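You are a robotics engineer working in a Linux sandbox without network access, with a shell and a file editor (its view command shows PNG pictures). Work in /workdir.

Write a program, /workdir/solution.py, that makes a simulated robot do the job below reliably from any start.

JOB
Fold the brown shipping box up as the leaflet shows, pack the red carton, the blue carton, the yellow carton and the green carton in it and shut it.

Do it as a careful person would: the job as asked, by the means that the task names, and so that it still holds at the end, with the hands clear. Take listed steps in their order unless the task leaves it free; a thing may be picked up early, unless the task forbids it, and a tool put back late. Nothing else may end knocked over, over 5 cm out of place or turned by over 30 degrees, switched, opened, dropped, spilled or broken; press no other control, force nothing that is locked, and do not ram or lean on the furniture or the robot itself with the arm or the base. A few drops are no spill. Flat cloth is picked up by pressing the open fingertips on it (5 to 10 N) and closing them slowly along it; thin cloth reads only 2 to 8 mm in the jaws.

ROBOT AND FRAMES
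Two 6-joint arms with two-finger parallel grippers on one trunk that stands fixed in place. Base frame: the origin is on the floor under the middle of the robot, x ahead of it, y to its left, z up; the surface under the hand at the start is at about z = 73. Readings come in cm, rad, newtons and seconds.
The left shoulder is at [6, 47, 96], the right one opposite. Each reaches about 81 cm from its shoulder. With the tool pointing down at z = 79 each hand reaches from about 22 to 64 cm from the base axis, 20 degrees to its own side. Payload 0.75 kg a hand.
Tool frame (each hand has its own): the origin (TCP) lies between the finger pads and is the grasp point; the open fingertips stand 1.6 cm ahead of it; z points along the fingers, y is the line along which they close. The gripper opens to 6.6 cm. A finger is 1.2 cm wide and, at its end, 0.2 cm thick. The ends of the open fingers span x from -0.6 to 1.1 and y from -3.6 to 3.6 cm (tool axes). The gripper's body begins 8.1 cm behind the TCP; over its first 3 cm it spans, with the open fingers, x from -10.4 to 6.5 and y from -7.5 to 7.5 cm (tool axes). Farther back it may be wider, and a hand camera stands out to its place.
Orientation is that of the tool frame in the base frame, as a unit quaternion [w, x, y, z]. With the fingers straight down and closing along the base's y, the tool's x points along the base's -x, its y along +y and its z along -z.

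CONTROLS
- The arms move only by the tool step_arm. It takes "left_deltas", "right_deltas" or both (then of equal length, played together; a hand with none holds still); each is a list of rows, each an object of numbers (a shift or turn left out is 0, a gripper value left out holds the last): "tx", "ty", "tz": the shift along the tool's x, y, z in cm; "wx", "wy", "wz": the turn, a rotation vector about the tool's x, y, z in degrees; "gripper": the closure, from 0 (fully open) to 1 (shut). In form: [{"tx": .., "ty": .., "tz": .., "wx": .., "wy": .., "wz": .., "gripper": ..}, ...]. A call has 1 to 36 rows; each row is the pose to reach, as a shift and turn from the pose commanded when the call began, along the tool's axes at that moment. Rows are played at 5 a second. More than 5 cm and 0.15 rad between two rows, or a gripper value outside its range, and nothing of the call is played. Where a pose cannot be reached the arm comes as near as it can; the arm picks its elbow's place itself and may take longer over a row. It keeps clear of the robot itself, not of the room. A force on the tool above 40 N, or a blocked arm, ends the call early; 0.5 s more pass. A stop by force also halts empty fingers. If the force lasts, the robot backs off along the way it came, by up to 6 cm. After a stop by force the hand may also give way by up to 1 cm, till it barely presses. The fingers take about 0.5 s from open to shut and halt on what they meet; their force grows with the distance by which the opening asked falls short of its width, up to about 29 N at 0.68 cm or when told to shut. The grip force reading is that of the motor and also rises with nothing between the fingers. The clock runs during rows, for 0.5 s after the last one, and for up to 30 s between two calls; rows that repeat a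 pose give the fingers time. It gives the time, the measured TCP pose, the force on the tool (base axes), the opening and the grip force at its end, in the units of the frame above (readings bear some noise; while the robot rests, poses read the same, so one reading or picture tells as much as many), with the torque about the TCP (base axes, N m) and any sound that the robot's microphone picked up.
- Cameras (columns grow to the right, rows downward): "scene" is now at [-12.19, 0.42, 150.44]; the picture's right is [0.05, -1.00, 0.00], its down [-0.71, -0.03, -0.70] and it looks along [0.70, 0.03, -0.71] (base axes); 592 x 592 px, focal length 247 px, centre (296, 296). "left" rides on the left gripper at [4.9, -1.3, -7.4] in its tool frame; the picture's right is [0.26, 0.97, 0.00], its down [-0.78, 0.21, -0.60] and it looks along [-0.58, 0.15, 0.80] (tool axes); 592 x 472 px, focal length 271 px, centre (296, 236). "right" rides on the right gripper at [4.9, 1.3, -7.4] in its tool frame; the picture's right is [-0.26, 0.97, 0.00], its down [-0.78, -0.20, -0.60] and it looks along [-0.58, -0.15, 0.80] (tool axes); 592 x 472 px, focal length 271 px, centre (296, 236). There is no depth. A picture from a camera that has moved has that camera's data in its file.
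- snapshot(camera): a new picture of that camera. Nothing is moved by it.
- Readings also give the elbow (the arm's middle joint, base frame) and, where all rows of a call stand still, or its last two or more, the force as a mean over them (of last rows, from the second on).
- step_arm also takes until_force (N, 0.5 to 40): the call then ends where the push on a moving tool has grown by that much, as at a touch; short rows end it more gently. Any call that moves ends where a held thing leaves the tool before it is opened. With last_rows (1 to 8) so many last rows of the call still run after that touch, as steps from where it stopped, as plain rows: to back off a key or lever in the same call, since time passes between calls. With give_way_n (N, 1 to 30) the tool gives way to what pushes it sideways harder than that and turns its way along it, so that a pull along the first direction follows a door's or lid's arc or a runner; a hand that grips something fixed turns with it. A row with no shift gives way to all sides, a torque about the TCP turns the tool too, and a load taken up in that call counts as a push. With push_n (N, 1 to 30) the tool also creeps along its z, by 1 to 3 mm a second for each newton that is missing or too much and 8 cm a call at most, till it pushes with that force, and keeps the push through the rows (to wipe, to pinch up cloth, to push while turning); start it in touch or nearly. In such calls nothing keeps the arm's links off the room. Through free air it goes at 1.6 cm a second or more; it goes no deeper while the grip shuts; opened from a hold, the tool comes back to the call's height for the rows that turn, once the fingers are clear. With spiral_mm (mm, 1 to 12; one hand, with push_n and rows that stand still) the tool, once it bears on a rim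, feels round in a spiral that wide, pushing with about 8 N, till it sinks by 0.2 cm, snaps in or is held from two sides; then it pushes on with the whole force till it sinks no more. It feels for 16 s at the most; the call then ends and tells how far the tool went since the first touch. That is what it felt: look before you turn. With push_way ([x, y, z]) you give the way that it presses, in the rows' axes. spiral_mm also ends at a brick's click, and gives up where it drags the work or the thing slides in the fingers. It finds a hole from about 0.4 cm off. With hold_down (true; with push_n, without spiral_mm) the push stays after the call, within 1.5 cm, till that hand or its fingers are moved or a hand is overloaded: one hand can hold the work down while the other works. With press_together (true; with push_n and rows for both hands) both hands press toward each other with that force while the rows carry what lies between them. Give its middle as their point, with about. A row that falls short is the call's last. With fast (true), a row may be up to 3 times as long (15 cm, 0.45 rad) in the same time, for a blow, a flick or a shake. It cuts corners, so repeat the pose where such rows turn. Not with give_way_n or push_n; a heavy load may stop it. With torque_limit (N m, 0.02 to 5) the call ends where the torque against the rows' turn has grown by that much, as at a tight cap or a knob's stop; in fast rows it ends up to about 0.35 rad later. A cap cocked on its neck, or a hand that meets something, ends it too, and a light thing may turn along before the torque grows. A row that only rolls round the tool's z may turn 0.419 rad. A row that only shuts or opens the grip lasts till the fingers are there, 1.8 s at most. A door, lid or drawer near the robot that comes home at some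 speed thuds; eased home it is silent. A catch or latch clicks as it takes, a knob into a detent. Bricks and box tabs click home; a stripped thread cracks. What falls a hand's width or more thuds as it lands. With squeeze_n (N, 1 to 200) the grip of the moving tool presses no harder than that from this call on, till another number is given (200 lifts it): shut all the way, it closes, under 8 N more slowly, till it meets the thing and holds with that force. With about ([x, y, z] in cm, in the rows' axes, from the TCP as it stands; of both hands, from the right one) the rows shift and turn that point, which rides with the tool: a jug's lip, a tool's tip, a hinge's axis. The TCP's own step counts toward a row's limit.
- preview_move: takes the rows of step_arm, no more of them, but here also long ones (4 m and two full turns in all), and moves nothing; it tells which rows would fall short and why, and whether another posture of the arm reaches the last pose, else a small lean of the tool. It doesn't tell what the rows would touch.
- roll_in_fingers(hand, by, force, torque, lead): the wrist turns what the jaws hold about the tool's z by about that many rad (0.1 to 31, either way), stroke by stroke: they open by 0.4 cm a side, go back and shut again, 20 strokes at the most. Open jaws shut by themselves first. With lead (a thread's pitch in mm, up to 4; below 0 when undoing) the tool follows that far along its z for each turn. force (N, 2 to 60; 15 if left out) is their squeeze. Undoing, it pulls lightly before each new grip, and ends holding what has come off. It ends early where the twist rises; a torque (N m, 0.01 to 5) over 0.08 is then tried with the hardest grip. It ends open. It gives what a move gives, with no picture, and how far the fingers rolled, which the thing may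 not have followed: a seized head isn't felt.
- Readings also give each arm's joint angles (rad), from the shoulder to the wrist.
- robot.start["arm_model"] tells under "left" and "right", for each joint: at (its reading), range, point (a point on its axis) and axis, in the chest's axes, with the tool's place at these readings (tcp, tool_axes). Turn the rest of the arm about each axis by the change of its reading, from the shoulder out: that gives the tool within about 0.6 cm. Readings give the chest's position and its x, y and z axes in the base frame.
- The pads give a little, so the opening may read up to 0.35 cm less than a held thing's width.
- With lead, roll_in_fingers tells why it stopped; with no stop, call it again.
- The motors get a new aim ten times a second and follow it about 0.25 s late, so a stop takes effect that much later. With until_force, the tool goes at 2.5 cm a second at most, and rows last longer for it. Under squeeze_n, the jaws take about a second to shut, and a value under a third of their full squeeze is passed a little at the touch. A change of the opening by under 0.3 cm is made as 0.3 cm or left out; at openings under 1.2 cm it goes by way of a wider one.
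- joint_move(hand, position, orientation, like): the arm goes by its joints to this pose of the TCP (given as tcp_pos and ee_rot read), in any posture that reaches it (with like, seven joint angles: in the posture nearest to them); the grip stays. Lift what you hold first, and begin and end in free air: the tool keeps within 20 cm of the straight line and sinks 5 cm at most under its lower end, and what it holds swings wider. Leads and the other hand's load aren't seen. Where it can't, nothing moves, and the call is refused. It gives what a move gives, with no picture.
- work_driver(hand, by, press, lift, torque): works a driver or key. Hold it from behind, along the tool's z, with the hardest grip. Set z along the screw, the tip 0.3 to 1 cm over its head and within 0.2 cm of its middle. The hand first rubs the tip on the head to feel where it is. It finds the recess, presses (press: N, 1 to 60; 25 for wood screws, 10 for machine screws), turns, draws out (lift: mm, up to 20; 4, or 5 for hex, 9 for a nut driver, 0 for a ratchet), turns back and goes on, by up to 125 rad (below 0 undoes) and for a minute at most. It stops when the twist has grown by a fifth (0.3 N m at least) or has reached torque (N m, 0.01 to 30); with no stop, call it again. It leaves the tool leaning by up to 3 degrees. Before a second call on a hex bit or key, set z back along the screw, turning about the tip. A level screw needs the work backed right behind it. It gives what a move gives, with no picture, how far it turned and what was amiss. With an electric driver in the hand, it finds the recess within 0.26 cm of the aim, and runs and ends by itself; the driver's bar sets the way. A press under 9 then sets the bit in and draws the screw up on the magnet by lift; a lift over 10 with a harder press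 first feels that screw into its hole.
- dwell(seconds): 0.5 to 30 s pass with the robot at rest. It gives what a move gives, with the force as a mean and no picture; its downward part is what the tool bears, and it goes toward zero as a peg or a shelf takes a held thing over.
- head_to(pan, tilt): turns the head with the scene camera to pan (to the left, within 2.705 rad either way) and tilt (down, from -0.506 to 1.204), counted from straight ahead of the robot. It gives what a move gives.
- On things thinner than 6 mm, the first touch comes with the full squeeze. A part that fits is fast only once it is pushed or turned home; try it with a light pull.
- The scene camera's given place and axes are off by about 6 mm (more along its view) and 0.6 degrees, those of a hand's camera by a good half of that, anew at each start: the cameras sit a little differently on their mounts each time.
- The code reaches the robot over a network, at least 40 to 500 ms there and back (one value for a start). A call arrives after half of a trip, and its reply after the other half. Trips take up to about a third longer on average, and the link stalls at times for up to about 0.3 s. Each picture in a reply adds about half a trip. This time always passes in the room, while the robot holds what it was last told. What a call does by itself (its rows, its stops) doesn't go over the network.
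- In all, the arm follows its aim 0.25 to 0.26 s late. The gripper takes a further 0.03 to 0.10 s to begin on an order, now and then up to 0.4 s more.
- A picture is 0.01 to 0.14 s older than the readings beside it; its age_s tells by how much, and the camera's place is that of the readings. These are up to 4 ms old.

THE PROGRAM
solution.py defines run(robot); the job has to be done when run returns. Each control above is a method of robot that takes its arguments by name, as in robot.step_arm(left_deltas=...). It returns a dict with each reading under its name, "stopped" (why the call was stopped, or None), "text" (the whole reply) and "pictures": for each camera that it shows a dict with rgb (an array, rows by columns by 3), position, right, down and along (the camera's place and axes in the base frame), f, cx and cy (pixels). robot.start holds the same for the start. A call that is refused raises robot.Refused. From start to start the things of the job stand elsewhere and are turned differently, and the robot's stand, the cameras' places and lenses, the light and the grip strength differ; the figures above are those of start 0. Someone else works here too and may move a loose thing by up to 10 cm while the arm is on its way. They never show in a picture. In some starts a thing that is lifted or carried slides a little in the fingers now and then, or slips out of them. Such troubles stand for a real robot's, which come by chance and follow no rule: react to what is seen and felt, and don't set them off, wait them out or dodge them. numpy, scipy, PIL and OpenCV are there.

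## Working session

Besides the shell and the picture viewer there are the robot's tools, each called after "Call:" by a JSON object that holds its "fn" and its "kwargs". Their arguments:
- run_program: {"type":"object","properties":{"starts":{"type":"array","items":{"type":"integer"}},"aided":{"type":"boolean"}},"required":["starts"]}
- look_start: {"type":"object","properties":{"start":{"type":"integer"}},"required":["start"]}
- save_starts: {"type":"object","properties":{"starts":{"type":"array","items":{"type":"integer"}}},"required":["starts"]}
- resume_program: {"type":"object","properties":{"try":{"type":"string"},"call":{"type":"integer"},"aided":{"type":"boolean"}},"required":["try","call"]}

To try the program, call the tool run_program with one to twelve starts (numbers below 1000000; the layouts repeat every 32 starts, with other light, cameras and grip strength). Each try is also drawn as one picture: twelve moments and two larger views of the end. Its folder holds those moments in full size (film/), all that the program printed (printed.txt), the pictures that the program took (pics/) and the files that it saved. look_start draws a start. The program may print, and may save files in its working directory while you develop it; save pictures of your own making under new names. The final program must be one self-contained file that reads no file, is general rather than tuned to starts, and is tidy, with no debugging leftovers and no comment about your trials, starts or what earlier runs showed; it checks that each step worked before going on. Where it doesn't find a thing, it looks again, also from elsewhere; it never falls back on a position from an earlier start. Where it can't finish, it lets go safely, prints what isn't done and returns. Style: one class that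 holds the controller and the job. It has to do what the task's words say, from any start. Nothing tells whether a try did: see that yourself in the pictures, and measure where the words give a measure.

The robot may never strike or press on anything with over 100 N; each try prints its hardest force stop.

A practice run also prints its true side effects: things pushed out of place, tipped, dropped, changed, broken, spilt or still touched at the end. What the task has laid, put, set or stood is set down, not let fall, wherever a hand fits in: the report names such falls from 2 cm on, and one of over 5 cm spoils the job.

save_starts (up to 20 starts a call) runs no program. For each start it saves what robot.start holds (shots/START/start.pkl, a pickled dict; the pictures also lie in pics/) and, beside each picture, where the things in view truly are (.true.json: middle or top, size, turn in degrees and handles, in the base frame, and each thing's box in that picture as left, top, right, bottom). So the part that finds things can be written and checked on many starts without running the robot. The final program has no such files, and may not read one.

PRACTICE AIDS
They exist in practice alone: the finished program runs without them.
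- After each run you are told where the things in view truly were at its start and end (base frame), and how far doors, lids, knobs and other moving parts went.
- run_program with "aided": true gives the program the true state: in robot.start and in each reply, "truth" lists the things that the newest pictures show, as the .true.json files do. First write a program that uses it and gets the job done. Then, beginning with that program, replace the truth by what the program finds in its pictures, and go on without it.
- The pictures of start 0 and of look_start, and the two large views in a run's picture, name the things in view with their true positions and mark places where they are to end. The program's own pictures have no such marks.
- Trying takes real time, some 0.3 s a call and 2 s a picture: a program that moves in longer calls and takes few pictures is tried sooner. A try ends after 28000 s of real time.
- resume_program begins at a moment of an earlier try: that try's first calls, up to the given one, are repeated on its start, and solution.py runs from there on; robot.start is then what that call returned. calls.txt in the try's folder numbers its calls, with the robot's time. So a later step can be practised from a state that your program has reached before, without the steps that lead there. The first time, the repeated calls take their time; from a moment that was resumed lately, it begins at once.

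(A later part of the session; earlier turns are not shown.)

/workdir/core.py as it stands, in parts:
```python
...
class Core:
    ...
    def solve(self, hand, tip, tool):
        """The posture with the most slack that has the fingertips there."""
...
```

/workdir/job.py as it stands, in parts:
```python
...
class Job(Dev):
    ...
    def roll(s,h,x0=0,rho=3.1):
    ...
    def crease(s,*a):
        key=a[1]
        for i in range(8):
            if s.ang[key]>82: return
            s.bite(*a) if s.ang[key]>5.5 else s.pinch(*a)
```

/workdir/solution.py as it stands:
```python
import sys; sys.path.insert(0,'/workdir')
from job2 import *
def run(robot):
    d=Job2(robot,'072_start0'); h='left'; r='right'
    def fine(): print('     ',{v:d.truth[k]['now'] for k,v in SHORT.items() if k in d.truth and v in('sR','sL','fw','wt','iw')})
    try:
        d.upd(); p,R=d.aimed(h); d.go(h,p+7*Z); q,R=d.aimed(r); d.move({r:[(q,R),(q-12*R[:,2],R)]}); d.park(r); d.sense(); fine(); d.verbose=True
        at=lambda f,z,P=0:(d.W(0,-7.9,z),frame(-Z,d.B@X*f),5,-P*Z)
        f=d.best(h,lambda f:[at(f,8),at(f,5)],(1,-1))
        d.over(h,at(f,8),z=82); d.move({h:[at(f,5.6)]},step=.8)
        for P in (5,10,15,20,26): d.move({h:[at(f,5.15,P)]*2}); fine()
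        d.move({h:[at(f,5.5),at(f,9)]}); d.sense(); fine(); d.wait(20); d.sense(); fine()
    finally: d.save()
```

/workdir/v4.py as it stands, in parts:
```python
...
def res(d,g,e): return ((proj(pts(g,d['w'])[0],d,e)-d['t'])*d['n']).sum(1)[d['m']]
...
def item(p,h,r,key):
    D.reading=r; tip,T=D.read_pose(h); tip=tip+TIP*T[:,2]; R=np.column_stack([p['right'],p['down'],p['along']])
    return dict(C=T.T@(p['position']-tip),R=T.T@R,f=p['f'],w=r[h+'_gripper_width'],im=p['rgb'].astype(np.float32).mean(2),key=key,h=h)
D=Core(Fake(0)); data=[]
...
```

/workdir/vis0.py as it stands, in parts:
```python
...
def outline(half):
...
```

```bash
cd /workdir && for r in 056 062; do echo "=== $r"; tail -n +2 runs/${r}_start0/solution.py | grep -v '^from\|^def run\|finally\|try:'; grep 'option\|^bite\|pinched\|held' runs/${r}_start0/printed.txt | cut -c1-200; done; sed -n '1,200p' runs/062_start0/printed.txt | cut -c1-210 | sed 's/sR=.. sL=.. feR=.. feL=.. beR=.. beL=.. //' | head -30;  echo; cut -c1-230 runs/066_start0/printed.txt | sed 's/sR=.*iw=..//' | head -40; cat dry.py
```

```text
=== 056
    d=Job2(robot,'055_start0'); h='left'; r='right'
        p,R=d.aimed(h); d.move({h:[(p+6*Z,R,4)]}); d.park(r)
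        d.take_front(h,-6.5,(-4,)); d.shift(h,(36.5,2),176)
        d.ear(r,'beR',1,1); d.leave_wall(h); d.park(r); d.take_front(h,6,(15,)); d.ear(r,'beL',-1,1)
        d.leave_wall(h); d.park(r); d.take_front(h); d.shift(h,(40,9),176)
        d.raise_lid(h,r)
   option (-4, 1) [0.22]
   option (-10, 1) [-0.03  0.06  0.12  0.11 -0.06  0.03]
   held  45:44/89 90:89/89 120:119/89 154:150/89 [36.4, 1.8, 73.2] 176.0 t1 sR=89 sL=89 feR=90 feL=90 beR=150 beL=70 fw=90 wt=84 iw=97
   option (15, -1) [0.05 0.58]
   option (-10, 1) [ 0.06 -0.07  0.14  0.06 -4.87 -0.14]
   held  45:46/89 90:91/89 120:120/89 154:154/89 [36.7, 1.9, 73.2] 178.0 t1 sR=89 sL=89 feR=90 feL=90 beR=88 beL=154 fw=90 wt=82 iw=98 bw=-1
   option (0, 1) [0.48]
   option (0, 1) [0.6]
=== 062
    d=Job2(robot,'061_start0'); h='left'; r='right'
        O=d.W(0,-8.3,0); p,R=d.aimed(h)
        def tilted(k,P=0):
            T=rot(d.B@X,k*8); return O+T@(p-O),T@R,0,-P*Z
        steps=[(10,0,15.3),(30,0,15.3),(50,0,15.3),(68,0,15.3),(80,10,11),(88,20,8),(90,35,7),(90,48,7),(90,58,7),(90,66,7),(90,72,7),(90,78,7)]
        def way(o):
            w=[d.sweep_at(o,*k) for k in steps]; return [(w[0][0]+3*d.B@Y+Z,*w[0][1:])]+w
        o=d.best(r,way,[(l,f) for l in (0,15,-15) for f in (1,-1)],.2); w=way(o)
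        d.move({h:[tilted(0),tilted(1,3)]},swing=.03)
        d.over(r,w[0],z=85); d.move({r:w[:2]}); d.move({h:[tilted(0),tilted(0,12)],r:[w[2]]},swing=.03); d.sense()
        d.leave_wall(h); d.press_front(h); d.verbose=True
        for p in w[3:]: d.move({r:[p]},step=1)
        d.snap('left'); d.snap('scene')
   option (0, -1) [-0.7   0.23]
   option (45, 1) [0.58]
   option (0, -1) [-0.7   0.23]
   sense  430 [40.0, 4.1, 73.2] -177.0 t0 sR=89 sL=89 beR=88 beL=91 fw=90 wt=80 iw=101 lid=2 flap=71 wR=100 wL=100
   sense  433 [40.0, 4.3, 73.2] -177.0 t0 sR=89 sL=89 beL=91 fw=90 wt=78 iw=101 bw=28 lid=2 flap=71 wR=100 wL=100
   option (45, 1) [0.58]
#438 R[ 0.02 21.05 13.27] e[0.02 0.01 0.18] F[ 2.  1. -4.] w0.0/23 | [40.0, 4.4, 73.2] -177.0 t0 sR=89 sL=89 beL=91 fw=90 wt=79 iw=100 bw=44 lid=5 flap=71 wR=100 wL=100
#439 R[ 0.08 15.76 16.7 ] e[ 0.08 -0.    0.2 ] F[ 1.  1. -3.] w0.0/22 | [40.0, 4.4, 73.2] -177.0 t1 sR=89 sL=89 beL=91 fw=90 wt=79 iw=100 bw=59 lid=8 flap=71 wR=100 wL=100
#440 R[-0.05  9.65 16.07] e[-0.05  0.01  0.2 ] F[4. 5. 1.] w0.0/22 | [40.0, 4.4, 73.2] -177.0 t0 sR=89 sL=89 beR=89 fw=90 wt=80 iw=99 bw=79 lid=8 flap=71 wR=100 wL=100
#441 R[-0.    6.47 12.9 ] e[-0.    0.    0.14] F[5. 6. 2.] w0.0/23 | [40.0, 4.4, 73.2] -177.0 t0 sR=89 sL=89 beR=90 fw=90 wt=80 iw=99 bw=90 lid=11 flap=71 wR=100 wL=100
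#442 R[-0.12  4.7  11.32] e[-0.12  0.03  0.27] F[4. 6. 2.] w0.0/23 | [40.0, 4.4, 73.2] -177.0 t0 sR=89 beR=90 beL=91 fw=90 wt=80 iw=99 bw=90 lid=28 flap=71 wR=100 wL=100
#443 R[-0.18  3.51 10.5 ] e[-0.18  0.12  0.38] F[4. 6. 4.] w0.0/22 | [40.0, 4.4, 73.2] -177.0 t0 sR=89 beR=90 beL=91 fw=90 wt=80 iw=99 bw=90 lid=39 flap=71 wR=100 wL=100
#444 R[-0.14  2.51  9.48] e[-0.14 -0.04  0.27] F[5. 8. 3.] w0.0/23 | [40.0, 4.4, 73.2] -177.0 t0 sR=89 beR=90 beL=91 fw=90 wt=80 iw=99 bw=90 lid=50 flap=71 wR=100 wL=100
#445 R[-0.11  1.97  8.73] e[-0.11 -0.05  0.34] F[5. 6. 4.] w0.0/23 | [40.0, 4.4, 73.1] -177.0 t0 sR=89 beR=90 beL=91 fw=90 wt=80 iw=99 bw=90 lid=58 flap=71 wR=100 wL=100
#446 R[-0.2   1.64  8.17] e[-0.2  -0.05  0.44] F[ 7. 11.  6.] w0.0/22 | [40.1, 4.4, 73.1] -177.0 t0 sR=89 beR=90 beL=91 fw=90 wt=80 iw=99 bw=91 lid=63 flap=71 wR=100 wL=100
#447 R[-0.4   1.39  8.17] e[-0.4  -0.05  1.13] F[ 9. 16. 13.] w0.0/23 | [40.2, 4.5, 73.1] -177.0 t0 sL=89 beR=91 beL=91 fw=90 wt=82 iw=97 bw=91 lid=64 flap=71 wR=100 wL=100
#448 snap left  [40.2, 4.5, 73.1] -177.0 t0 sL=89 beR=91 beL=91 fw=90 wt=82 iw=97 bw=91 lid=64 flap=71 wR=100 wL=100
#449 snap scene  [40.2, 4.5, 73.1] -177.0 t0 sL=89 beR=92 beL=92 fw=90 wt=82 iw=97 bw=91 lid=63 flap=71 wR=100 wL=100

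   option (0, -1) [-0.07  0.51]
#470 L[ 0.24  9.7  17.01] e[ 0.24 -0.05 -0.1 ] F[-2.  1.  2.] w6.6/0 | [39.7, 14.7, 73.1] -177.0 t0  bw=50 lid=38 flap=72 wR=100
#471 L[ 0.2   3.21 16.97] e[ 0.2  -0.01 -0.01] F[-5.  6. -0.] w6.6/0 | [39.7, 15.4, 73.2] -177.0 t0  bw=61 lid=42 flap=72 wR=100
#472 L[ 0.15 -1.7  14.94] e[0.15 0.03 0.15] F[-6.  5.  0.] w6.6/0 | [39.7, 15.4, 73.1] -177.0 t0  bw=72 lid=52 flap=72 wR=100
#473 L[ 0.09 -4.43 12.12] e[0.09 0.13 0.4 ] F[-5.  4. -0.] w6.6/1 | [39.7, 15.4, 73.1] -177.0 t0  bw=82 lid=59 flap=72 wR=100
#474 L[-0.1  -4.97  9.86] e[-0.1   0.57  1.  ] F[-1. -1. 13.] w6.6/1 | [39.9, 15.1, 73.8] -178.0 t5  bw=84 lid=71 flap=68 wR=99
#475 snap left  [39.9, 15.0, 73.8] -178.0 t5  bw=85 lid=71 flap=68 wR=99
   option (45, 1) [0.26]
#476 R[-0.   11.67  9.22] e[-0.   -0.05  0.22] F[4. 4. 2.] w5.0/0 | [40.0, 15.0, 73.8] -177.0 t4  bw=85 lid=71 flap=68 wR=99
#477 R[-0.34  9.13  2.88] e[-0.35  0.41 -0.32] F[ 5. 12.  1.] w5.0/0 | [40.0, 15.0, 73.6] -177.0 t3  bw=84 lid=70 flap=68 wR=99
#478 L[ 0.16 -5.33  9.07] e[ 0.16 -0.02  0.21] F[ 4. -5.  1.] w5.9/0 | [40.0, 15.1, 73.1] -178.0 t0  bw=88 lid=69 flap=74 wR=99
#479 L[ 0.08 -4.92  8.79] e[ 0.08 -0.05  0.23] F[-5.  1. -1.] w5.0/0 R[-0.16  8.6   3.39] e[-0.16 -0.12  0.19] F[6. 6. 3.] w5.0/0 | [40.0, 15.1, 73.1] -177.0 t0  bw=87 lid=72 flap=91 wR=99
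#480 L[ 0.13 -4.46  8.74] e[0.13 0.13 0.29] F[-4.  1. -0.] w4.7/1 R[-0.26  8.64  3.38] e[-0.26 -0.08  0.18] F[4. 6. 1.] w5.0/0 | [40.1, 15.1, 73.1] -177.0 t0  bw=87 lid=72 flap=105 wR=99
#481 L[ 0.03 -4.17  8.82] e[0.03 0.18 0.4 ] F[-5. -0. -0.] w4.0/2 R[-0.3   8.57  3.47] e[-0.3  -0.16  0.27] F[2. 6. 3.] w5.0/0 | [40.2, 15.2, 73.1] -177.0 t0  bw=85 lid=73 flap=119 wR=99
#482 snap left  [40.2, 15.2, 73.1] -177.0 t0  bw=85 lid=73 flap=119 wR=99 wL=100
#483 L[ 0.03 -4.37  7.71] e[0.03 0.24 0.39] F[-1. -2.  4.] w4.0/2 | [40.2, 15.2, 73.1] -177.0 t0  bw=86 lid=76 flap=121 wR=99 wL=100
#484 L[ 0.01 -4.54  6.63] e[0.01 0.23 0.44] F[-0. -1.  4.] w4.0/2 | [40.2, 15.2, 73.1] -177.0 t0  bw=86 lid=81 flap=120 wR=99 wL=100
#485 L[ 0.21 -5.96  6.51] e[0.21 0.22 0.13] F[ 3. -4.  2.] w6.6/0 R[-0.29  8.46  3.46] e[-0.29 -0.27  0.26] F[1. 2. 1.] w5.0/0 | [40.0, 15.9, 73.1] -177.0 t0  bw=86 lid=81 flap=92 wR=99 wL=100
#486 L[ 0.31 -6.41  5.08] e[0.31 0.04 0.15] F[ 3. -3. 11.] w6.6/0 | [39.9, 15.9, 73.1] -177.0 t0  bw=87 lid=92 flap=88 wR=99 wL=100
[39.9, 15.9, 73.1] -177.0 t0  bw=87 lid=92 flap=88 wR=99 wL=100
#488 L[-0.01 -6.55 11.17] e[-0.01 -0.1   0.24] F[ 1.  1. -2.] w6.6/0 R[ 0.03 11.7   7.  ] e[ 0.03 -0.02 -0.2 ] F[-5. -5. -4.] w5.0/0 | [39.9, 16.3, 73.1] -177.0 t0  bw=87 lid=92 flap=88 wR=99 wL=100
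#489 R[ 0.07 11.69 11.72] e[ 0.07 -0.03 -0.28] F[ 2. -0. -4.] w5.0/0 | [39.9, 16.3, 73.1] -177.0 t0  bw=87 lid=92 flap=88 wR=99 wL=100
#490 R[12.44 48.22 19.25] e[-0.   -0.1   0.25] F[-4. -2.  0.] w6.6/0 | [39.9, 16.3, 73.1] -177.0 t0  bw=87 lid=92 flap=88 wR=99 wL=100
#491 L[ 0.03 -6.55 12.12] e[ 0.03 -0.1   0.12] F[-0. -0. -4.] w6.6/0 | [39.9, 16.3, 73.1] -177.0 t0  bw=87 lid=92 flap=88 wR=99 wL=100
#492 L[  9.16 -17.55  19.3 ] e[0.16 0.04 0.3 ] F[-4.  3. -1.] w6.6/0 | [39.9, 16.3, 73.1] -177.0 t0  bw=87 lid=92 flap=88 wR=99 wL=100
   sense  493  bw=87 lid=92 flap=88 wR=99 wL=100
   sense  495  bw=87 lid=92 flap=88 wR=99 wL=100
   sense  497  bw=87 lid=92 flap=88 wR=99 wL=100
import pickle; from job import *
from kin import Fake
class Dry(Job):
    def __init__(s,c,yaw,**ang):
        Job.__init__(s,Fake()); s.c=np.array([*c,73.]); s.yaw=yaw; s.B=rot(Z,yaw); s.ang.update(ang); s.truth={}
    def play(s,rows,**k):
        for h,w in rows.items(): s.aim[h],s.gap[h],s.push[h]=w[-1]
        s.n+=1; return True
    def joints(s,h): return s.aim[h] if hasattr(s,'aim') else Job.joints(s,h)
    def snap(s,*a): pass
    def sense(s,*a): pass
    def wait(s,t): pass
    def put(s,c,yaw): s.c=np.array([*c,73.]); s.yaw=yaw; s.B=rot(Z,yaw)
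```

```bash
cd /workdir && cat > v5.py <<'E'
import pickle,json,numpy as np,cv2
def gains(rgb):
    f=cv2.blur(rgb,(5,5))[::3,::3].reshape(-1,3).astype(float); s=f.sum(1); c=(f[:,0]-f[:,1])/(s+30)
    t=f[(s>150)&(s<620)&(c<-.015)&(c>-.11)&(f[:,1]>f[:,2]-2)&(f[:,2]>.7*f[:,1])]
    return np.median(t/t[:,1:2],0),len(t)
G=[]; tiles={k:[] for k in('red','blue','yellow','green')}
for s in range(32):
    st=pickle.load(open(f'shots/{s}/start.pkl','rb'))
    for cam,p in st['pictures'].items():
        g,n=gains(p['rgb']); G.append([*g,n])
        if cam=='scene': continue
        im=np.clip(p['rgb']*(np.array([.83,1,.89])/g),0,255).astype(np.uint8)
        for t in json.load(open(f'shots/{s}/pics/000_{cam}.true.json'))['things']:
            if 'carton' in t['name']:
                l,u,r,b=t['box']; x,y=(l+r)//2,(u+b)//2
                if 40<x<550 and 40<y<430: tiles[t['name'].split()[0]].append(im[y-40:y+40,x-40:x+40])
G=np.array(G); print(G.mean(0),G.std(0),G.min(0),G.max(0))
rows=[np.hstack((v+v)[i:i+19]) for v in tiles.values() for i in (0,19) if len(v)>i]; print([len(v) for v in tiles.values()])
cv2.imwrite('pics/a.png',np.vstack([r for r in rows if r.shape[1]==19*80])[...,::-1])
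for s in (0,1,12):
    L=pickle.load(open(f'runs/005_start{s}/log.pkl','rb'))
    print([tuple(gains(l['pic']['rgb'])[0][[0,2]].round(2)) for l in L if l['cam']=='left'][::3])
E
python3 v5.py | sed 's/np.float64//g'
```

```text
Traceback (most recent call last):
  File "/workdir/v5.py", line 15, in <module>
    l,u,r,b=t['box']; x,y=(l+r)//2,(u+b)//2
            ~^^^^^^^
KeyError: 'box'
```

View /workdir/pics/a.png

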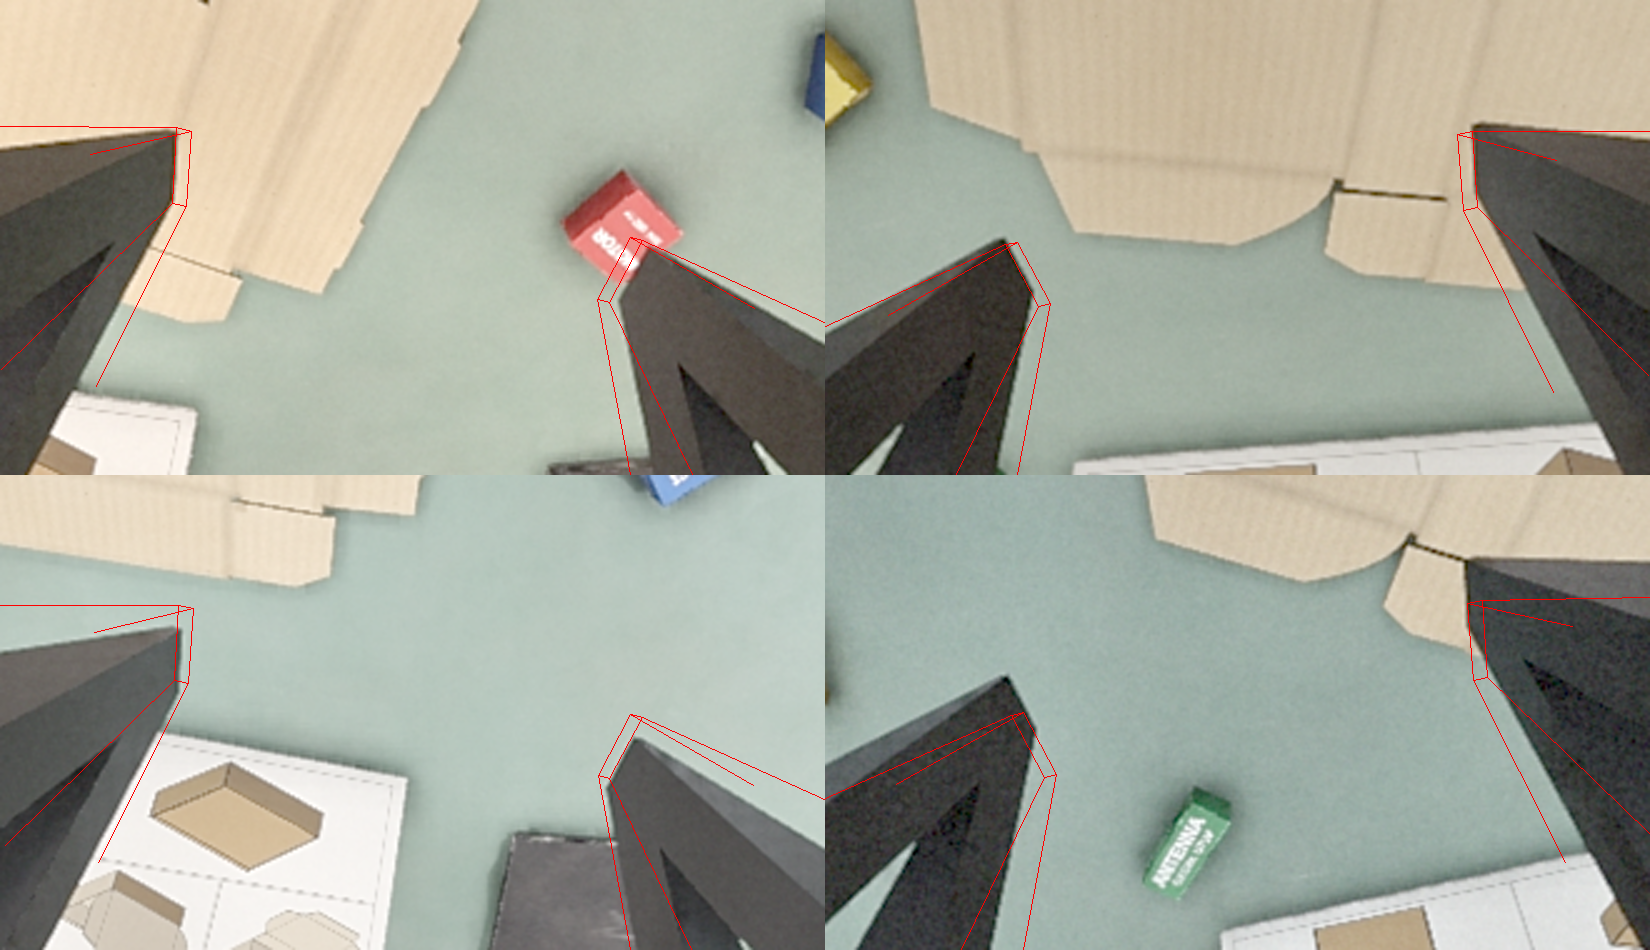

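```bash
cd /workdir && sed -i "s/if 'carton' in t\['name'\]:/if 'carton' in t['name'] and 'box' in t:/" v5.py && python3 v5.py | sed 's/np.float64//g'
```

```text
[8.52695481e-01 1.00000000e+00 8.73064151e-01 6.65968750e+03] [3.48386842e-02 0.00000000e+00 3.78523954e-02 2.47820309e+03] [7.66990291e-01 1.00000000e+00 7.56410256e-01 2.36200000e+03] [9.39130435e-01 1.00000000e+00 9.62264151e-01 1.05680000e+04]
[26, 29, 29, 28]
[((0.92), (0.87)), ((0.91), (0.85)), ((0.91), (0.86)), ((0.93), (0.86)), ((0.91), (0.85)), ((0.92), (0.86)), ((0.92), (0.86)), ((0.9), (0.85))]
[((0.85), (0.91)), ((0.85), (0.91)), ((0.85), (0.91)), ((0.85), (0.91)), ((0.84), (0.91)), ((0.86), (0.91)), ((0.85), (0.92)), ((0.84), (0.91))]
[((0.83), (0.88)), ((0.83), (0.87)), ((0.82), (0.88)), ((0.84), (0.89)), ((0.82), (0.86)), ((0.82), (0.87)), ((0.82), (0.88)), ((0.82), (0.87))]
```

View /workdir/pics/a.png

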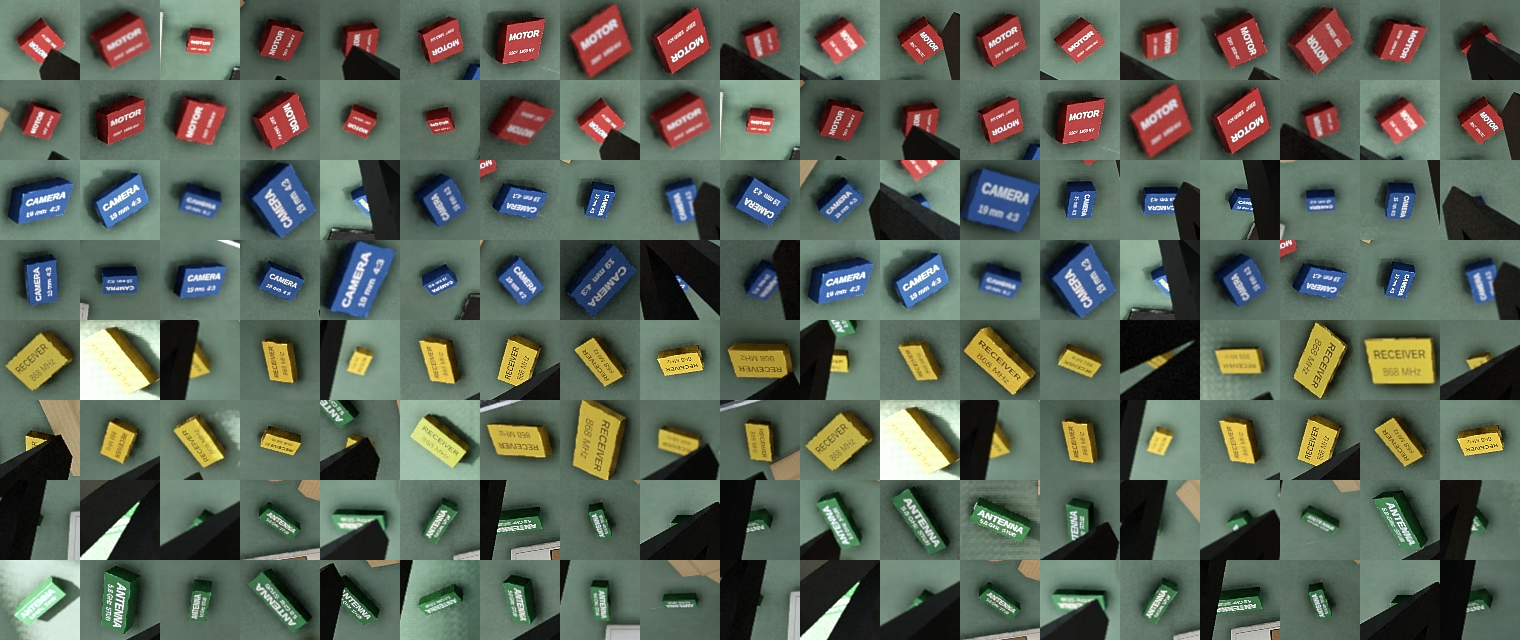

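```bash
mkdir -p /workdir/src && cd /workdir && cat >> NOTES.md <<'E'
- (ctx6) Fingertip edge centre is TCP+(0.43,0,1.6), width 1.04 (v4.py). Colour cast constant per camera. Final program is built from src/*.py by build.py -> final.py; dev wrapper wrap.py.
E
cat > src/1head.py <<'E'
"""Folds a flat shipping box up, packs four cartons in it and shuts it.

Lengths are in cm and angles in degrees, but for those of the joints. Poses are given in the box's
frame: its origin is on the table under the middle of the box's floor, X points to the side wall
nearer to the robot, Y to the lid and Z up. The frame is a mirrored one where the lid lies to the
robot's left, so the same moves serve either way. The "fore" hand is the one at the front wall, the
"rear" hand the one at the lid.

One Kalman filter holds the errors of the joint readings and camera mounts, the box's place and the
angle of each crease. It is fed with the outline of the card against the table.
"""
import re
from collections import namedtuple
from functools import partial
from types import SimpleNamespace

import cv2
import numpy as np
from scipy.optimize import minimize
from scipy.spatial import cKDTree
from scipy.spatial.transform import Rotation

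X, Y, Z = np.eye(3)
TABLE = 73.0
HANDS = ("left", "right")
JOINTS = [0, 1, 3, 4, 5, 6]
JAW = 6.6
TIP = np.array([0.43, 0, 1.6])  # middle of the fingers' ends in the tool frame
TIP_HALF_WIDTH = 0.55
LEAD_UP = np.array([3, 10, 9, 4, 2, 4]) / 1000  # rad by which a joint trails its command, either way
LEAD_DOWN = np.array([-3, -28, -7, -4, -5, -4]) / 1000
STIFFNESS = np.array([200, 270, 270, 60, 75, 40])  # N m per rad

Pose = namedtuple("Pose", "tip tool gap push", defaults=(JAW, np.zeros(3)))
Panel = namedtuple("Panel", "parent hinge out pieces")


def unit(vector):
    return np.asarray(vector) / np.linalg.norm(vector)


def cos_sin(degrees):
    return np.cos(np.radians(degrees)), np.sin(np.radians(degrees))


def bearing(x, y):
    return np.degrees(np.arctan2(y, x))


def turn(vector):
    """The rotation matrix of a rotation vector."""
    angle = np.sqrt(vector @ vector)
    if angle < 1e-12:
        return np.eye(3)
    x, y, z = vector / angle
    skew = np.array([[0, -z, y], [z, 0, -x], [-y, x, 0]])
    return np.eye(3) + np.sin(angle) * skew + (1 - np.cos(angle)) * (skew @ skew)


def about(axis, degrees):
    return turn(unit(axis) * np.radians(degrees))


def spin(start, end):
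    """The rotation vector from one set of axes to another, along the first."""
    return Rotation.from_matrix(start.T @ end).as_rotvec()


def frame(z, x):
    z = unit(z)
    x = unit(x - z * (x @ z))
    return np.column_stack([x, np.cross(z, x), z])


def twist(axis, point):
    return np.concatenate([axis, np.cross(point, axis)], axis=-1)


def posed(point, along, side, style, gap=JAW, push=np.zeros(3)):
    """Fingers that reach along one direction to a point and close across it and the side direction.

    style is (lean, flip): the hand leans toward the side, and has its camera there if flip is 1.
    """
    c, s = cos_sin(style[0])
    tool = frame(along * c - side * s, style[1] * (side * c + along * s))
    return Pose(point - along * TIP_HALF_WIDTH * abs(s), tool, gap, push)


def jaw(hinge, out, side, style, x, z, tilt, gap, down=0, inward=0, squeeze=0, finger=1):
    """Jaws across a crease, the outer (1) or inner (-1) fingertip x outside it and z above it."""
    c, s = cos_sin(tilt)
    point = hinge + out * x + Z * z - finger * (out * c + Z * s) * gap / 2
    return posed(point, out * s - Z * c, side, style, max(0, gap - squeeze), -down * Z - inward * out)


def moved(pose, shift):
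    return pose._replace(tip=pose.tip + shift)


def swung(pose, point, axis, degrees):
    rotation = about(axis, degrees)
    return pose._replace(tip=point + rotation @ (pose.tip - point), tool=rotation @ pose.tool)


def pressed(pose, force):
    return pose._replace(push=-force * Z)


def between(start, end, share):
    tool = start.tool @ turn(share * spin(start.tool, end.tool))
    tip, gap, push = (a + share * (b - a) for a, b in
                      ((start.tip, end.tip), (start.gap, end.gap), (start.push, end.push)))
    return Pose(tip, tool, gap, push)


def styles(*leans, flips=(1, -1)):
    return [(lean, flip) for lean in leans for flip in flips]


def block(x, y, depth):
    spans = [np.linspace(a, b, int(abs(b - a) / 1.6) + 2) for a, b in (x, y, (-depth[0], -depth[1]))]
    grid = np.array(np.meshgrid(*spans)).reshape(3, -1).T
    return grid[((grid == grid.min(0)) | (grid == grid.max(0))).any(1)]


BODY = np.vstack([block((-3.4, 2.6), (-7.5, 7.5), (9, 11.5)), block((-10.8, 2.6), (-3.2, 3.2), (11, 16)),
                  block((2.6, 6.1), (-3, 3), (8.5, 11.5)), block((-3.7, 2.9), (-3.3, 3.3), (16, 24))])
FINGER = np.array([[i * (TIP_HALF_WIDTH + 0.31 * min(d, 7)), j * (0.2 + 0.38 * min(d, 7)), -d]
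                   for d in np.arange(0, 9, 0.8) for i in (-1, 0, 1) for j in (0, 1)])
FINGER_OUTLINE = np.array([[1.12, 1.35, -3], [0.52, 0, 0], [-0.52, 0, 0], [-1.51, 0.26, -3]])


def hull(pose):
    """Points on the outside of a gripper."""
    finger = FINGER + pose.gap / 2 * Y
    return pose.tip + np.vstack([finger, finger * [1, -1, 1], BODY]) @ pose.tool.T


def mirrored(outline):
    return [(-x, y) for x, y in outline[::-1]]


def whole(half):
    return half + mirrored(half)


CARD = 0.3
HALF_LENGTH, HALF_WIDTH, WALL, LID, FLAP, WING = 9.65, 8.15, 4.78, 15.3, 3.95, 3.8
TAB = [(3.5, -17.9), (3.7, -18.25), (6.8, -18.25), (7, -17.9)]
PANELS = {
    "floor": Panel(None, (0, 0), None, [whole([(9.65, -8.15), (9.65, 8.15)])]),
    "front": Panel("floor", (0, -8.15), -Y, [whole([(9.8, -12.95), (9.8, -8.15)])]),
    "top": Panel("front", (0, -12.95), -Y, [whole([(9.3, -13.65), (9.3, -12.95)])]),
    "inner": Panel("top", (0, -13.65), -Y, [whole([(9.05, -17.95), (9.3, -13.65)]), TAB, mirrored(TAB)]),
    "back": Panel("floor", (0, 8.15), Y, [whole([(9.8, 8.15), (9.8, 12.95)])]),
    "lid": Panel("back", (0, 12.95), Y, [whole([(9.2, 12.95), (9.2, 28.25)])]),
    "flap": Panel("lid", (0, 28.25), Y, [whole([(8.6, 28.25), (7.45, 32.2)])]),
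    "near wall": Panel("floor", (9.65, 0), X, [[(9.65, -7.8), (14.43, -7.8), (14.43, 7.8), (9.65, 7.8)]]),
    "near front ear": Panel("near wall", (12, -7.8), -Y,
                            [[(10, -7.8), (10, -13.52), (13.2, -13.52), (14.22, -11.55), (14.25, -7.8)]]),
    "near back ear": Panel("near wall", (12, 7.8), Y,
                           [[(14.25, 7.8), (14.25, 11.4), (13.15, 13.35), (10, 13.35), (10, 7.8)]]),
    "near wing": Panel("lid", (9.2, 21.5), X, [[(9.2, 13.3), (9.7, 13.6), (10.6, 14.3), (11.5, 15.3),
                                                (12.3, 16.6), (13, 18.05), (13, 26.1), (9.2, 27.7)]]),
}
PANELS.update({
    name.replace("near", "far"): Panel(p.parent.replace("near", "far"), (-p.hinge[0], p.hinge[1]),
                                       p.out * [-1, 1, 1], [mirrored(p.pieces[0])])
    for name, p in PANELS.items() if "near" in name})
CREASES = list(PANELS)[1:]


def panel_frames(angles):
    """For each panel, the rotation and shift that take it from the flat blank to where it stands."""
    frames = {"floor": (np.eye(3), np.zeros(3))}
    for name in CREASES:
        panel = PANELS[name]
        rotation, shift = frames[panel.parent]
        hinge, fold = np.array([*panel.hinge, CARD / 2]), about(np.cross(panel.out, Z), angles[name])
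        frames[name] = rotation @ fold, shift + rotation @ (hinge - fold @ hinge)
    return frames


def lineage(name):
    return [name] + lineage(PANELS[name].parent) if name != "floor" else []


def prism(outline, height):
    return np.array([(x, y, z) for z in (0, height) for x, y in outline], float)


CARTONS = {"red": (4.4, 4.4, 2.4), "blue": (5.6, 3.8, 2.4), "yellow": (6.0, 3.4, 1.8), "green": (7.8, 2.8, 2.2)}
TABLE_COLOUR = np.array([0.85, 1, 0.87])

# Where each unknown stands in the filter's state
OFFSET = {"left": slice(0, 6), "right": slice(6, 12)}
MOUNT = {"left": slice(12, 18), "right": slice(18, 24), "scene": slice(24, 30)}
JITTER = slice(30, 36)
PLACE = slice(36, 39)
ANGLE = {name: 39 + k for k, name in enumerate(CREASES)}
FIRST_DOUBT = np.array([0.05] * 12 + ([0.25, 0.25, 0.45] + [0.005] * 3) * 2 + [0.5, 0.5, 0.9] + [0.01] * 3
                       + [0.04] * 3 + [0.0015] * 3 + [20, 20, 50] + [0.3] * len(CREASES))


class BoxPacker:
    """The controller and the job."""

    def __init__(self, robot):
        self.robot = robot
        self.reading = robot.start
        self.state = np.zeros(len(FIRST_DOUBT))
        self.spread = np.diag(FIRST_DOUBT ** 2)
        self.mirror, self.fore, self.rear = 1, "left", "right"
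        self.model = {hand: self.arm_model(hand) for hand in HANDS}
        self.sent = {hand: self.read_pose(hand) for hand in HANDS}
        self.aim = {hand: self.joints(hand) for hand in HANDS}
        self.gap = {hand: self.width(hand) for hand in HANDS}
        self.push = {hand: np.zeros(3) for hand in HANDS}
        self.heading = {hand: np.zeros(6) for hand in HANDS}
        self.mount = {hand: self.camera_mount(hand) for hand in HANDS}
        self.balance = {name: self.white_balance(p["rgb"]) for name, p in robot.start["pictures"].items()}
        self.holding = {}
        self.cartons = {}
        self.packed = set()
E
cat > src/2arm.py <<'E'

    # Readings and frames

    def read_pose(self, hand):
        w, x, y, z = self.reading[hand + "_ee_rot"]
        return np.array(self.reading[hand + "_tcp_pos"]), Rotation.from_quat([x, y, z, w]).as_matrix()

    def joints(self, hand):
        return np.array(self.reading[hand + "_joint angles"])[JOINTS]

    def width(self, hand):
        return self.reading[hand + "_gripper_width"]

    def other(self, hand):
        return HANDS[hand == "left"]

    def own_side(self, hand):
        return -Y if hand == self.fore else Y

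    def angle(self, name):
        return self.state[ANGLE[name]]

    def angles(self, **changed):
        return {name: self.angle(name) for name in CREASES} | changed

    def box_frame(self, place=None):
        """Origin and axes of the box's frame; a place is (x, y, yaw) as if the lid lay to the right."""
        x, y, yaw = self.state[PLACE] if place is None else place
        return np.array([x, self.mirror * y, TABLE]), about(Z, yaw) * [[1], [self.mirror], [1]]

    def to_base(self, pose, place=None):
        origin, axes = self.box_frame(place)
        return Pose(origin + axes @ pose.tip, axes @ pose.tool * [1, self.mirror, 1], pose.gap, axes @ pose.push)

    def to_box(self, pose):
        origin, axes = self.box_frame()
        return Pose((pose.tip - origin) @ axes, axes.T @ pose.tool * [1, self.mirror, 1], pose.gap, pose.push @ axes)

    def aimed(self, hand):
        tip, tool = self.forward(hand, self.aim[hand] + self.state[OFFSET[hand]])[:2]
        return self.to_box(Pose(tip, tool, self.gap[hand], self.push[hand]))

    def reached(self, hand):
        tip, tool = self.forward(hand, self.joints(hand) + self.state[OFFSET[hand]])[:2]
        return self.to_box(Pose(tip, tool, self.width(hand)))

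    # Kinematics, in the base frame

    def arm_model(self, hand):
        given, chest = self.robot.start["arm_model"][hand], np.array(self.robot.start["chest position"])
        tool = Rotation.from_matrix(np.array(given["tool_axes"]).T).as_matrix()
        return SimpleNamespace(
            at=np.array(given["at"])[JOINTS], range=np.array(given["range"])[JOINTS],
            points=np.array(given["point"])[JOINTS] + chest, axes=[unit(given["axis"][j]) for j in JOINTS],
            tip=np.array(given["tcp"]) + chest + tool @ TIP, tool=tool)

    def forward(self, hand, q):
        """The fingertips' place, the tool's axes and the Jacobian."""
        model, rotation, shift, axes, points = self.model[hand], np.eye(3), np.zeros(3), [], []
        for axis, point, angle in zip(model.axes, model.points, q - model.at):
            axes.append(rotation @ axis)
            points.append(rotation @ point + shift)
            rotation = rotation @ turn(axis * angle)
            shift = points[-1] - rotation @ point
        tip = rotation @ model.tip + shift
        return tip, rotation @ model.tool, np.hstack([np.cross(axes, tip - np.array(points)), axes]).T

    def limits(self, hand):
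        low, high = (self.model[hand].range + self.state[OFFSET[hand], None] + [0.04, -0.04]).T
        low[2], low[4] = 0.25, 0.05  # off the straight elbow and the straight wrist
        return low, high

    def inverse(self, hand, pose, q):
        """Joint angles near q for a pose, and their slack, which is below 0 where it is out of reach."""
        low, high = self.limits(hand)
        weight = np.array([1, 1, 1, 10, 10, 10])
        for _ in range(30):
            tip, tool, jacobian = self.forward(hand, q)
            error = np.concatenate([pose.tip - tip, tool @ spin(tool, pose.tool)]) * weight
            if np.linalg.norm(error) < 0.01:
                return q, min((q - low).min(), (high - q).min())
            jacobian = jacobian * weight[:, None]
            step = np.linalg.solve(jacobian.T @ jacobian + 0.1 * np.eye(6), jacobian.T @ error)
            q = np.clip(q + step * min(1, 0.4 / abs(step).max()), low, high)
        return q, -np.linalg.norm(error)

    def posture(self, hand, pose):
        model, found = self.model[hand], []
        wrist, home = pose.tip - 21 * pose.tool[:, 2] - model.points[0], model.points[4] - model.points[0]
        waist = model.at[0] + np.radians(bearing(*wrist[:2]) - bearing(*home[:2])) * model.axes[0][2]
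        for forearm in (0, 1.3, -1.3):
            q = np.array([waist, 0.7, 1.4, forearm, 1.0, 0])
            x = self.forward(hand, q)[1].T @ pose.tool[:, 0]
            q[5] = np.arctan2(x[1], x[0]) * np.sign(model.axes[5] @ model.tool[:, 2])
            found.append(self.inverse(hand, pose, q))
            if found[-1][1] >= 0:
                break
        return max(found, key=lambda result: result[1])

    def trunk_gap(self, hand, q, gap):
        """How far the gripper keeps from the robot's trunk, by the readings that the robot goes by."""
        points = hull(Pose(*self.forward(hand, q - self.state[OFFSET[hand]])[:2], gap))
        return np.maximum(points[:, 0] - 18, points[:, 2] - 83.2).min()

    # Moving

    def room(self, hand, way, neighbour=None):
        """The least slack along a way: in the joints, and to the trunk, the table and the other hand."""
        way = [self.to_base(pose) for pose in way]
        others = cKDTree(hull(self.to_base(neighbour or self.aimed(self.other(hand)))))
        q, least = self.posture(hand, way[0])
        for start, end in zip(way[:1] + way, way):
            count = 1 + int(max(np.linalg.norm(end.tip - start.tip) / 4,
                                np.linalg.norm(spin(start.tool, end.tool)) / 0.2))
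            for k in range(count):
                if least < 0:
                    return least
                pose = between(start, end, (k + 1) / count)
                q, slack = self.inverse(hand, pose, q)
                points = hull(pose)
                least = min(least, slack, self.trunk_gap(hand, q, pose.gap) / 3,
                            (points[-len(BODY):, 2].min() - TABLE) / 3,
                            (others.query(points, distance_upper_bound=6)[0].min() - 1.5) / 8)
        return least

    def choose(self, hand, way, options, enough=0.2, neighbour=None):
        """The first option whose way leaves enough room, else the roomiest."""
        rooms = []
        for option in options:
            rooms.append(self.room(hand, way(option), neighbour))
            if rooms[-1] > enough:
                break
        if max(rooms) < 0:
            raise RuntimeError(f"the {hand} hand has no room")
        return options[int(np.argmax(rooms))]

    def move(self, ways, step=2.2, swing=0.1, **options):
        """Takes each hand in straight lines through its poses, both in step."""
        last = {hand: self.aimed(hand) for hand in ways}
        q = {hand: self.aim[hand] + self.state[OFFSET[hand]] for hand in ways}
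        rows = {hand: [] for hand in ways}
        for k in range(max(map(len, ways.values()))):
            goal = {hand: way[min(k, len(way) - 1)] for hand, way in ways.items()}
            count = 1 + int(max(max(np.linalg.norm(goal[hand].tip - last[hand].tip) / step,
                                    np.linalg.norm(spin(last[hand].tool, goal[hand].tool)) / swing,
                                    np.linalg.norm(goal[hand].push - last[hand].push) / 5) for hand in ways) - 1e-3)
            for hand in ways:
                for j in range(count):
                    pose = self.to_base(between(last[hand], goal[hand], (j + 1) / count))
                    q[hand], slack = self.inverse(hand, pose, q[hand])
                    if slack < -0.4:
                        raise RuntimeError(f"the {hand} hand cannot reach that far")
                    rows[hand].append((q[hand], 0 if goal[hand].gap == 0 and pose.gap < 0.8 else pose.gap, pose.push))
            last = goal
        self.play(rows, **options)

    def go(self, hand, *way, **options):
        self.move({hand: list(way)}, **options)

    def command(self, hand, q, gap, push):
        """The TCP pose to ask for: ahead of the joints' friction, and as far beyond as the push needs."""
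        aim = q - self.state[OFFSET[hand]]
        self.heading[hand] = np.clip(self.heading[hand] + (aim - self.aim[hand]) / 0.002, -1, 1)
        self.aim[hand], self.gap[hand], self.push[hand] = aim, gap, push
        lead = (LEAD_UP + LEAD_DOWN + self.heading[hand] * (LEAD_UP - LEAD_DOWN)) / 2
        bend = push @ self.forward(hand, q)[2][:3] / 100 / STIFFNESS
        tip, tool = self.forward(hand, aim + lead + bend)[:2]
        return Pose(tip - tool @ TIP, tool, gap)

    def delta(self, hand, pose):
        place, tool = self.sent[hand]
        closure = np.clip(round(20 - 20 * pose.gap / JAW) / 20, 0, 1)
        values = [*(pose.tip - place) @ tool, *np.degrees(spin(tool, pose.tool)), closure]
        return dict(zip(("tx", "ty", "tz", "wx", "wy", "wz", "gripper"), map(float, values)))

    def play(self, rows, **options):
        """Sends rows of (joint angles, gap, push). Card that slips out of the jaws is no reason to stop."""
        queue = {hand: [self.command(hand, *row) for row in way] for hand, way in rows.items()}
        while any(queue.values()):
            deltas = {hand + "_deltas": [self.delta(hand, pose) for pose in way[:36]] for hand, way in queue.items()}
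            try:
                self.reading = self.robot.step_arm(**deltas, **options)
            except self.robot.Refused as refusal:
                self.halt(f"a move was refused: {refusal}")
            stop = self.reading["stopped"] or ""
            if "left the tool" in stop:
                done, count = int(re.search(r"row (\d+)", stop).group(1)) - 1, max(map(len, queue.values()))
                for hand in HANDS:
                    rest = queue.get(hand, [Pose(*self.sent[hand], self.gap[hand])] * count)[done:]
                    self.sent[hand] = self.read_pose(hand)
                    queue[hand] = [between(Pose(*self.sent[hand], rest[0].gap), rest[0], 0.5)] + rest
            elif stop or "out of reach" in self.reading["text"]:
                self.sent = {hand: self.read_pose(hand) for hand in HANDS}
                self.halt(stop or "a pose was out of reach")
            else:
                self.sent.update({hand: way[:36][-1][:2] for hand, way in queue.items()})
                queue = {hand: way[36:] for hand, way in queue.items()}

    def halt(self, reason):
        for hand in HANDS:
            self.aim[hand], self.push[hand] = self.joints(hand), np.zeros(3)
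        raise RuntimeError(reason)

    def wait(self, seconds):
        self.reading = self.robot.dwell(seconds=seconds)

    def arc(self, hand, start, end):
        """Rows that go by the joints from one pose to another, and not below the line between them."""
        start, end = self.to_base(start), self.to_base(end)
        first, reach = self.inverse(hand, start, self.aim[hand] + self.state[OFFSET[hand]])
        final, slack = self.posture(hand, end)
        if min(reach, slack) < -0.2:
            return []
        rows, last = [], start
        for share in np.linspace(0, 1, 161)[1:]:
            q, line = first + share * (final - first), between(start, end, share)
            pose = Pose(*self.forward(hand, q)[:2])
            if (share == 1 or np.linalg.norm(pose.tip - last.tip) > 2.8
                    or np.linalg.norm(spin(last.tool, pose.tool)) > 0.1):
                last = pose
                q = self.inverse(hand, moved(pose, max(0, line.tip[2] - pose.tip[2]) * Z), q)[0]
                rows.append((q, line.gap, np.zeros(3)))
        return rows

    def card_points(self):
        origin, axes = self.box_frame()
        points = []
        for name, (rotation, shift) in panel_frames(self.angles()).items():
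            corners = prism(PANELS[name].pieces[0], CARD)
            (x0, y0, _), (x1, y1, _) = corners.min(0), corners.max(0)
            points.append(block((x0, x1), (y0, y1), (0, -CARD)) @ rotation.T + shift)
        return origin + np.vstack(points) @ axes.T

    def travel(self, hand, goal):
        """Goes through free air to a pose, on the lowest level that clears the box and the other hand."""
        obstacles = cKDTree(np.vstack([self.card_points(), hull(self.to_base(self.aimed(self.other(hand))))]))

        def clearance(q, gap, _):
            points = hull(Pose(*self.forward(hand, q)[:2], gap))
            return min(obstacles.query(points, distance_upper_bound=5)[0].min(), self.trunk_gap(hand, q, gap) + 1.5,
                       points[-len(BODY):, 2].min() - TABLE, 2.5)

        here, routes = pressed(self.aimed(hand), 0), []
        for level in (8, 12, 17, 23, 29):
            start, end = (moved(pose, max(0, level - pose.tip[2]) * Z) for pose in (here, goal))
            rows = self.arc(hand, start, end)
            if rows:
                routes.append((min(clearance(*row) for row in rows), start, rows))
                if routes[-1][0] >= 2.5:
                    break
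        if not routes:
            raise RuntimeError(f"the {hand} hand finds no way")
        _, start, rows = max(routes, key=lambda route: route[0])
        if start.tip[2] > here.tip[2] + 0.5:
            self.go(hand, start)
        self.play({hand: rows + rows[-1:]}, squeeze_n=200)
        if np.linalg.norm(self.aimed(hand).tip - goal.tip) > 0.1:
            self.go(hand, goal)

    def park(self, hand):
        left = 1 if hand == "left" else -1
        goal = self.to_box(Pose(np.array([30, 33 * left, TABLE + 19]), frame(-Z, left * Y)))
        if np.linalg.norm(self.aimed(hand).tip - goal.tip) > 3:
            self.travel(hand, goal)
E
cat > src/3eye.py <<'E'

    # Pictures

    def camera_mount(self, hand):
        picture = self.robot.start["pictures"][hand]
        tip, tool = self.forward(hand, self.joints(hand))[:2]
        return (picture["position"] - tip) @ tool, tool.T @ frame(picture["along"], np.array(picture["right"]))

    @staticmethod
    def white_balance(rgb):
        """Gains that give the table its usual green."""
        pixels = cv2.blur(rgb, (5, 5))[::3, ::3].reshape(-1, 3).astype(float)
        (red, green, blue), total = pixels.T, pixels.sum(1)
        hue = (red - green) / (total + 30)
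        table = pixels[(abs(total - 385) < 235) & (abs(hue + 0.062) < 0.048) & (abs(blue - 0.86 * green) < 0.15 * green)]
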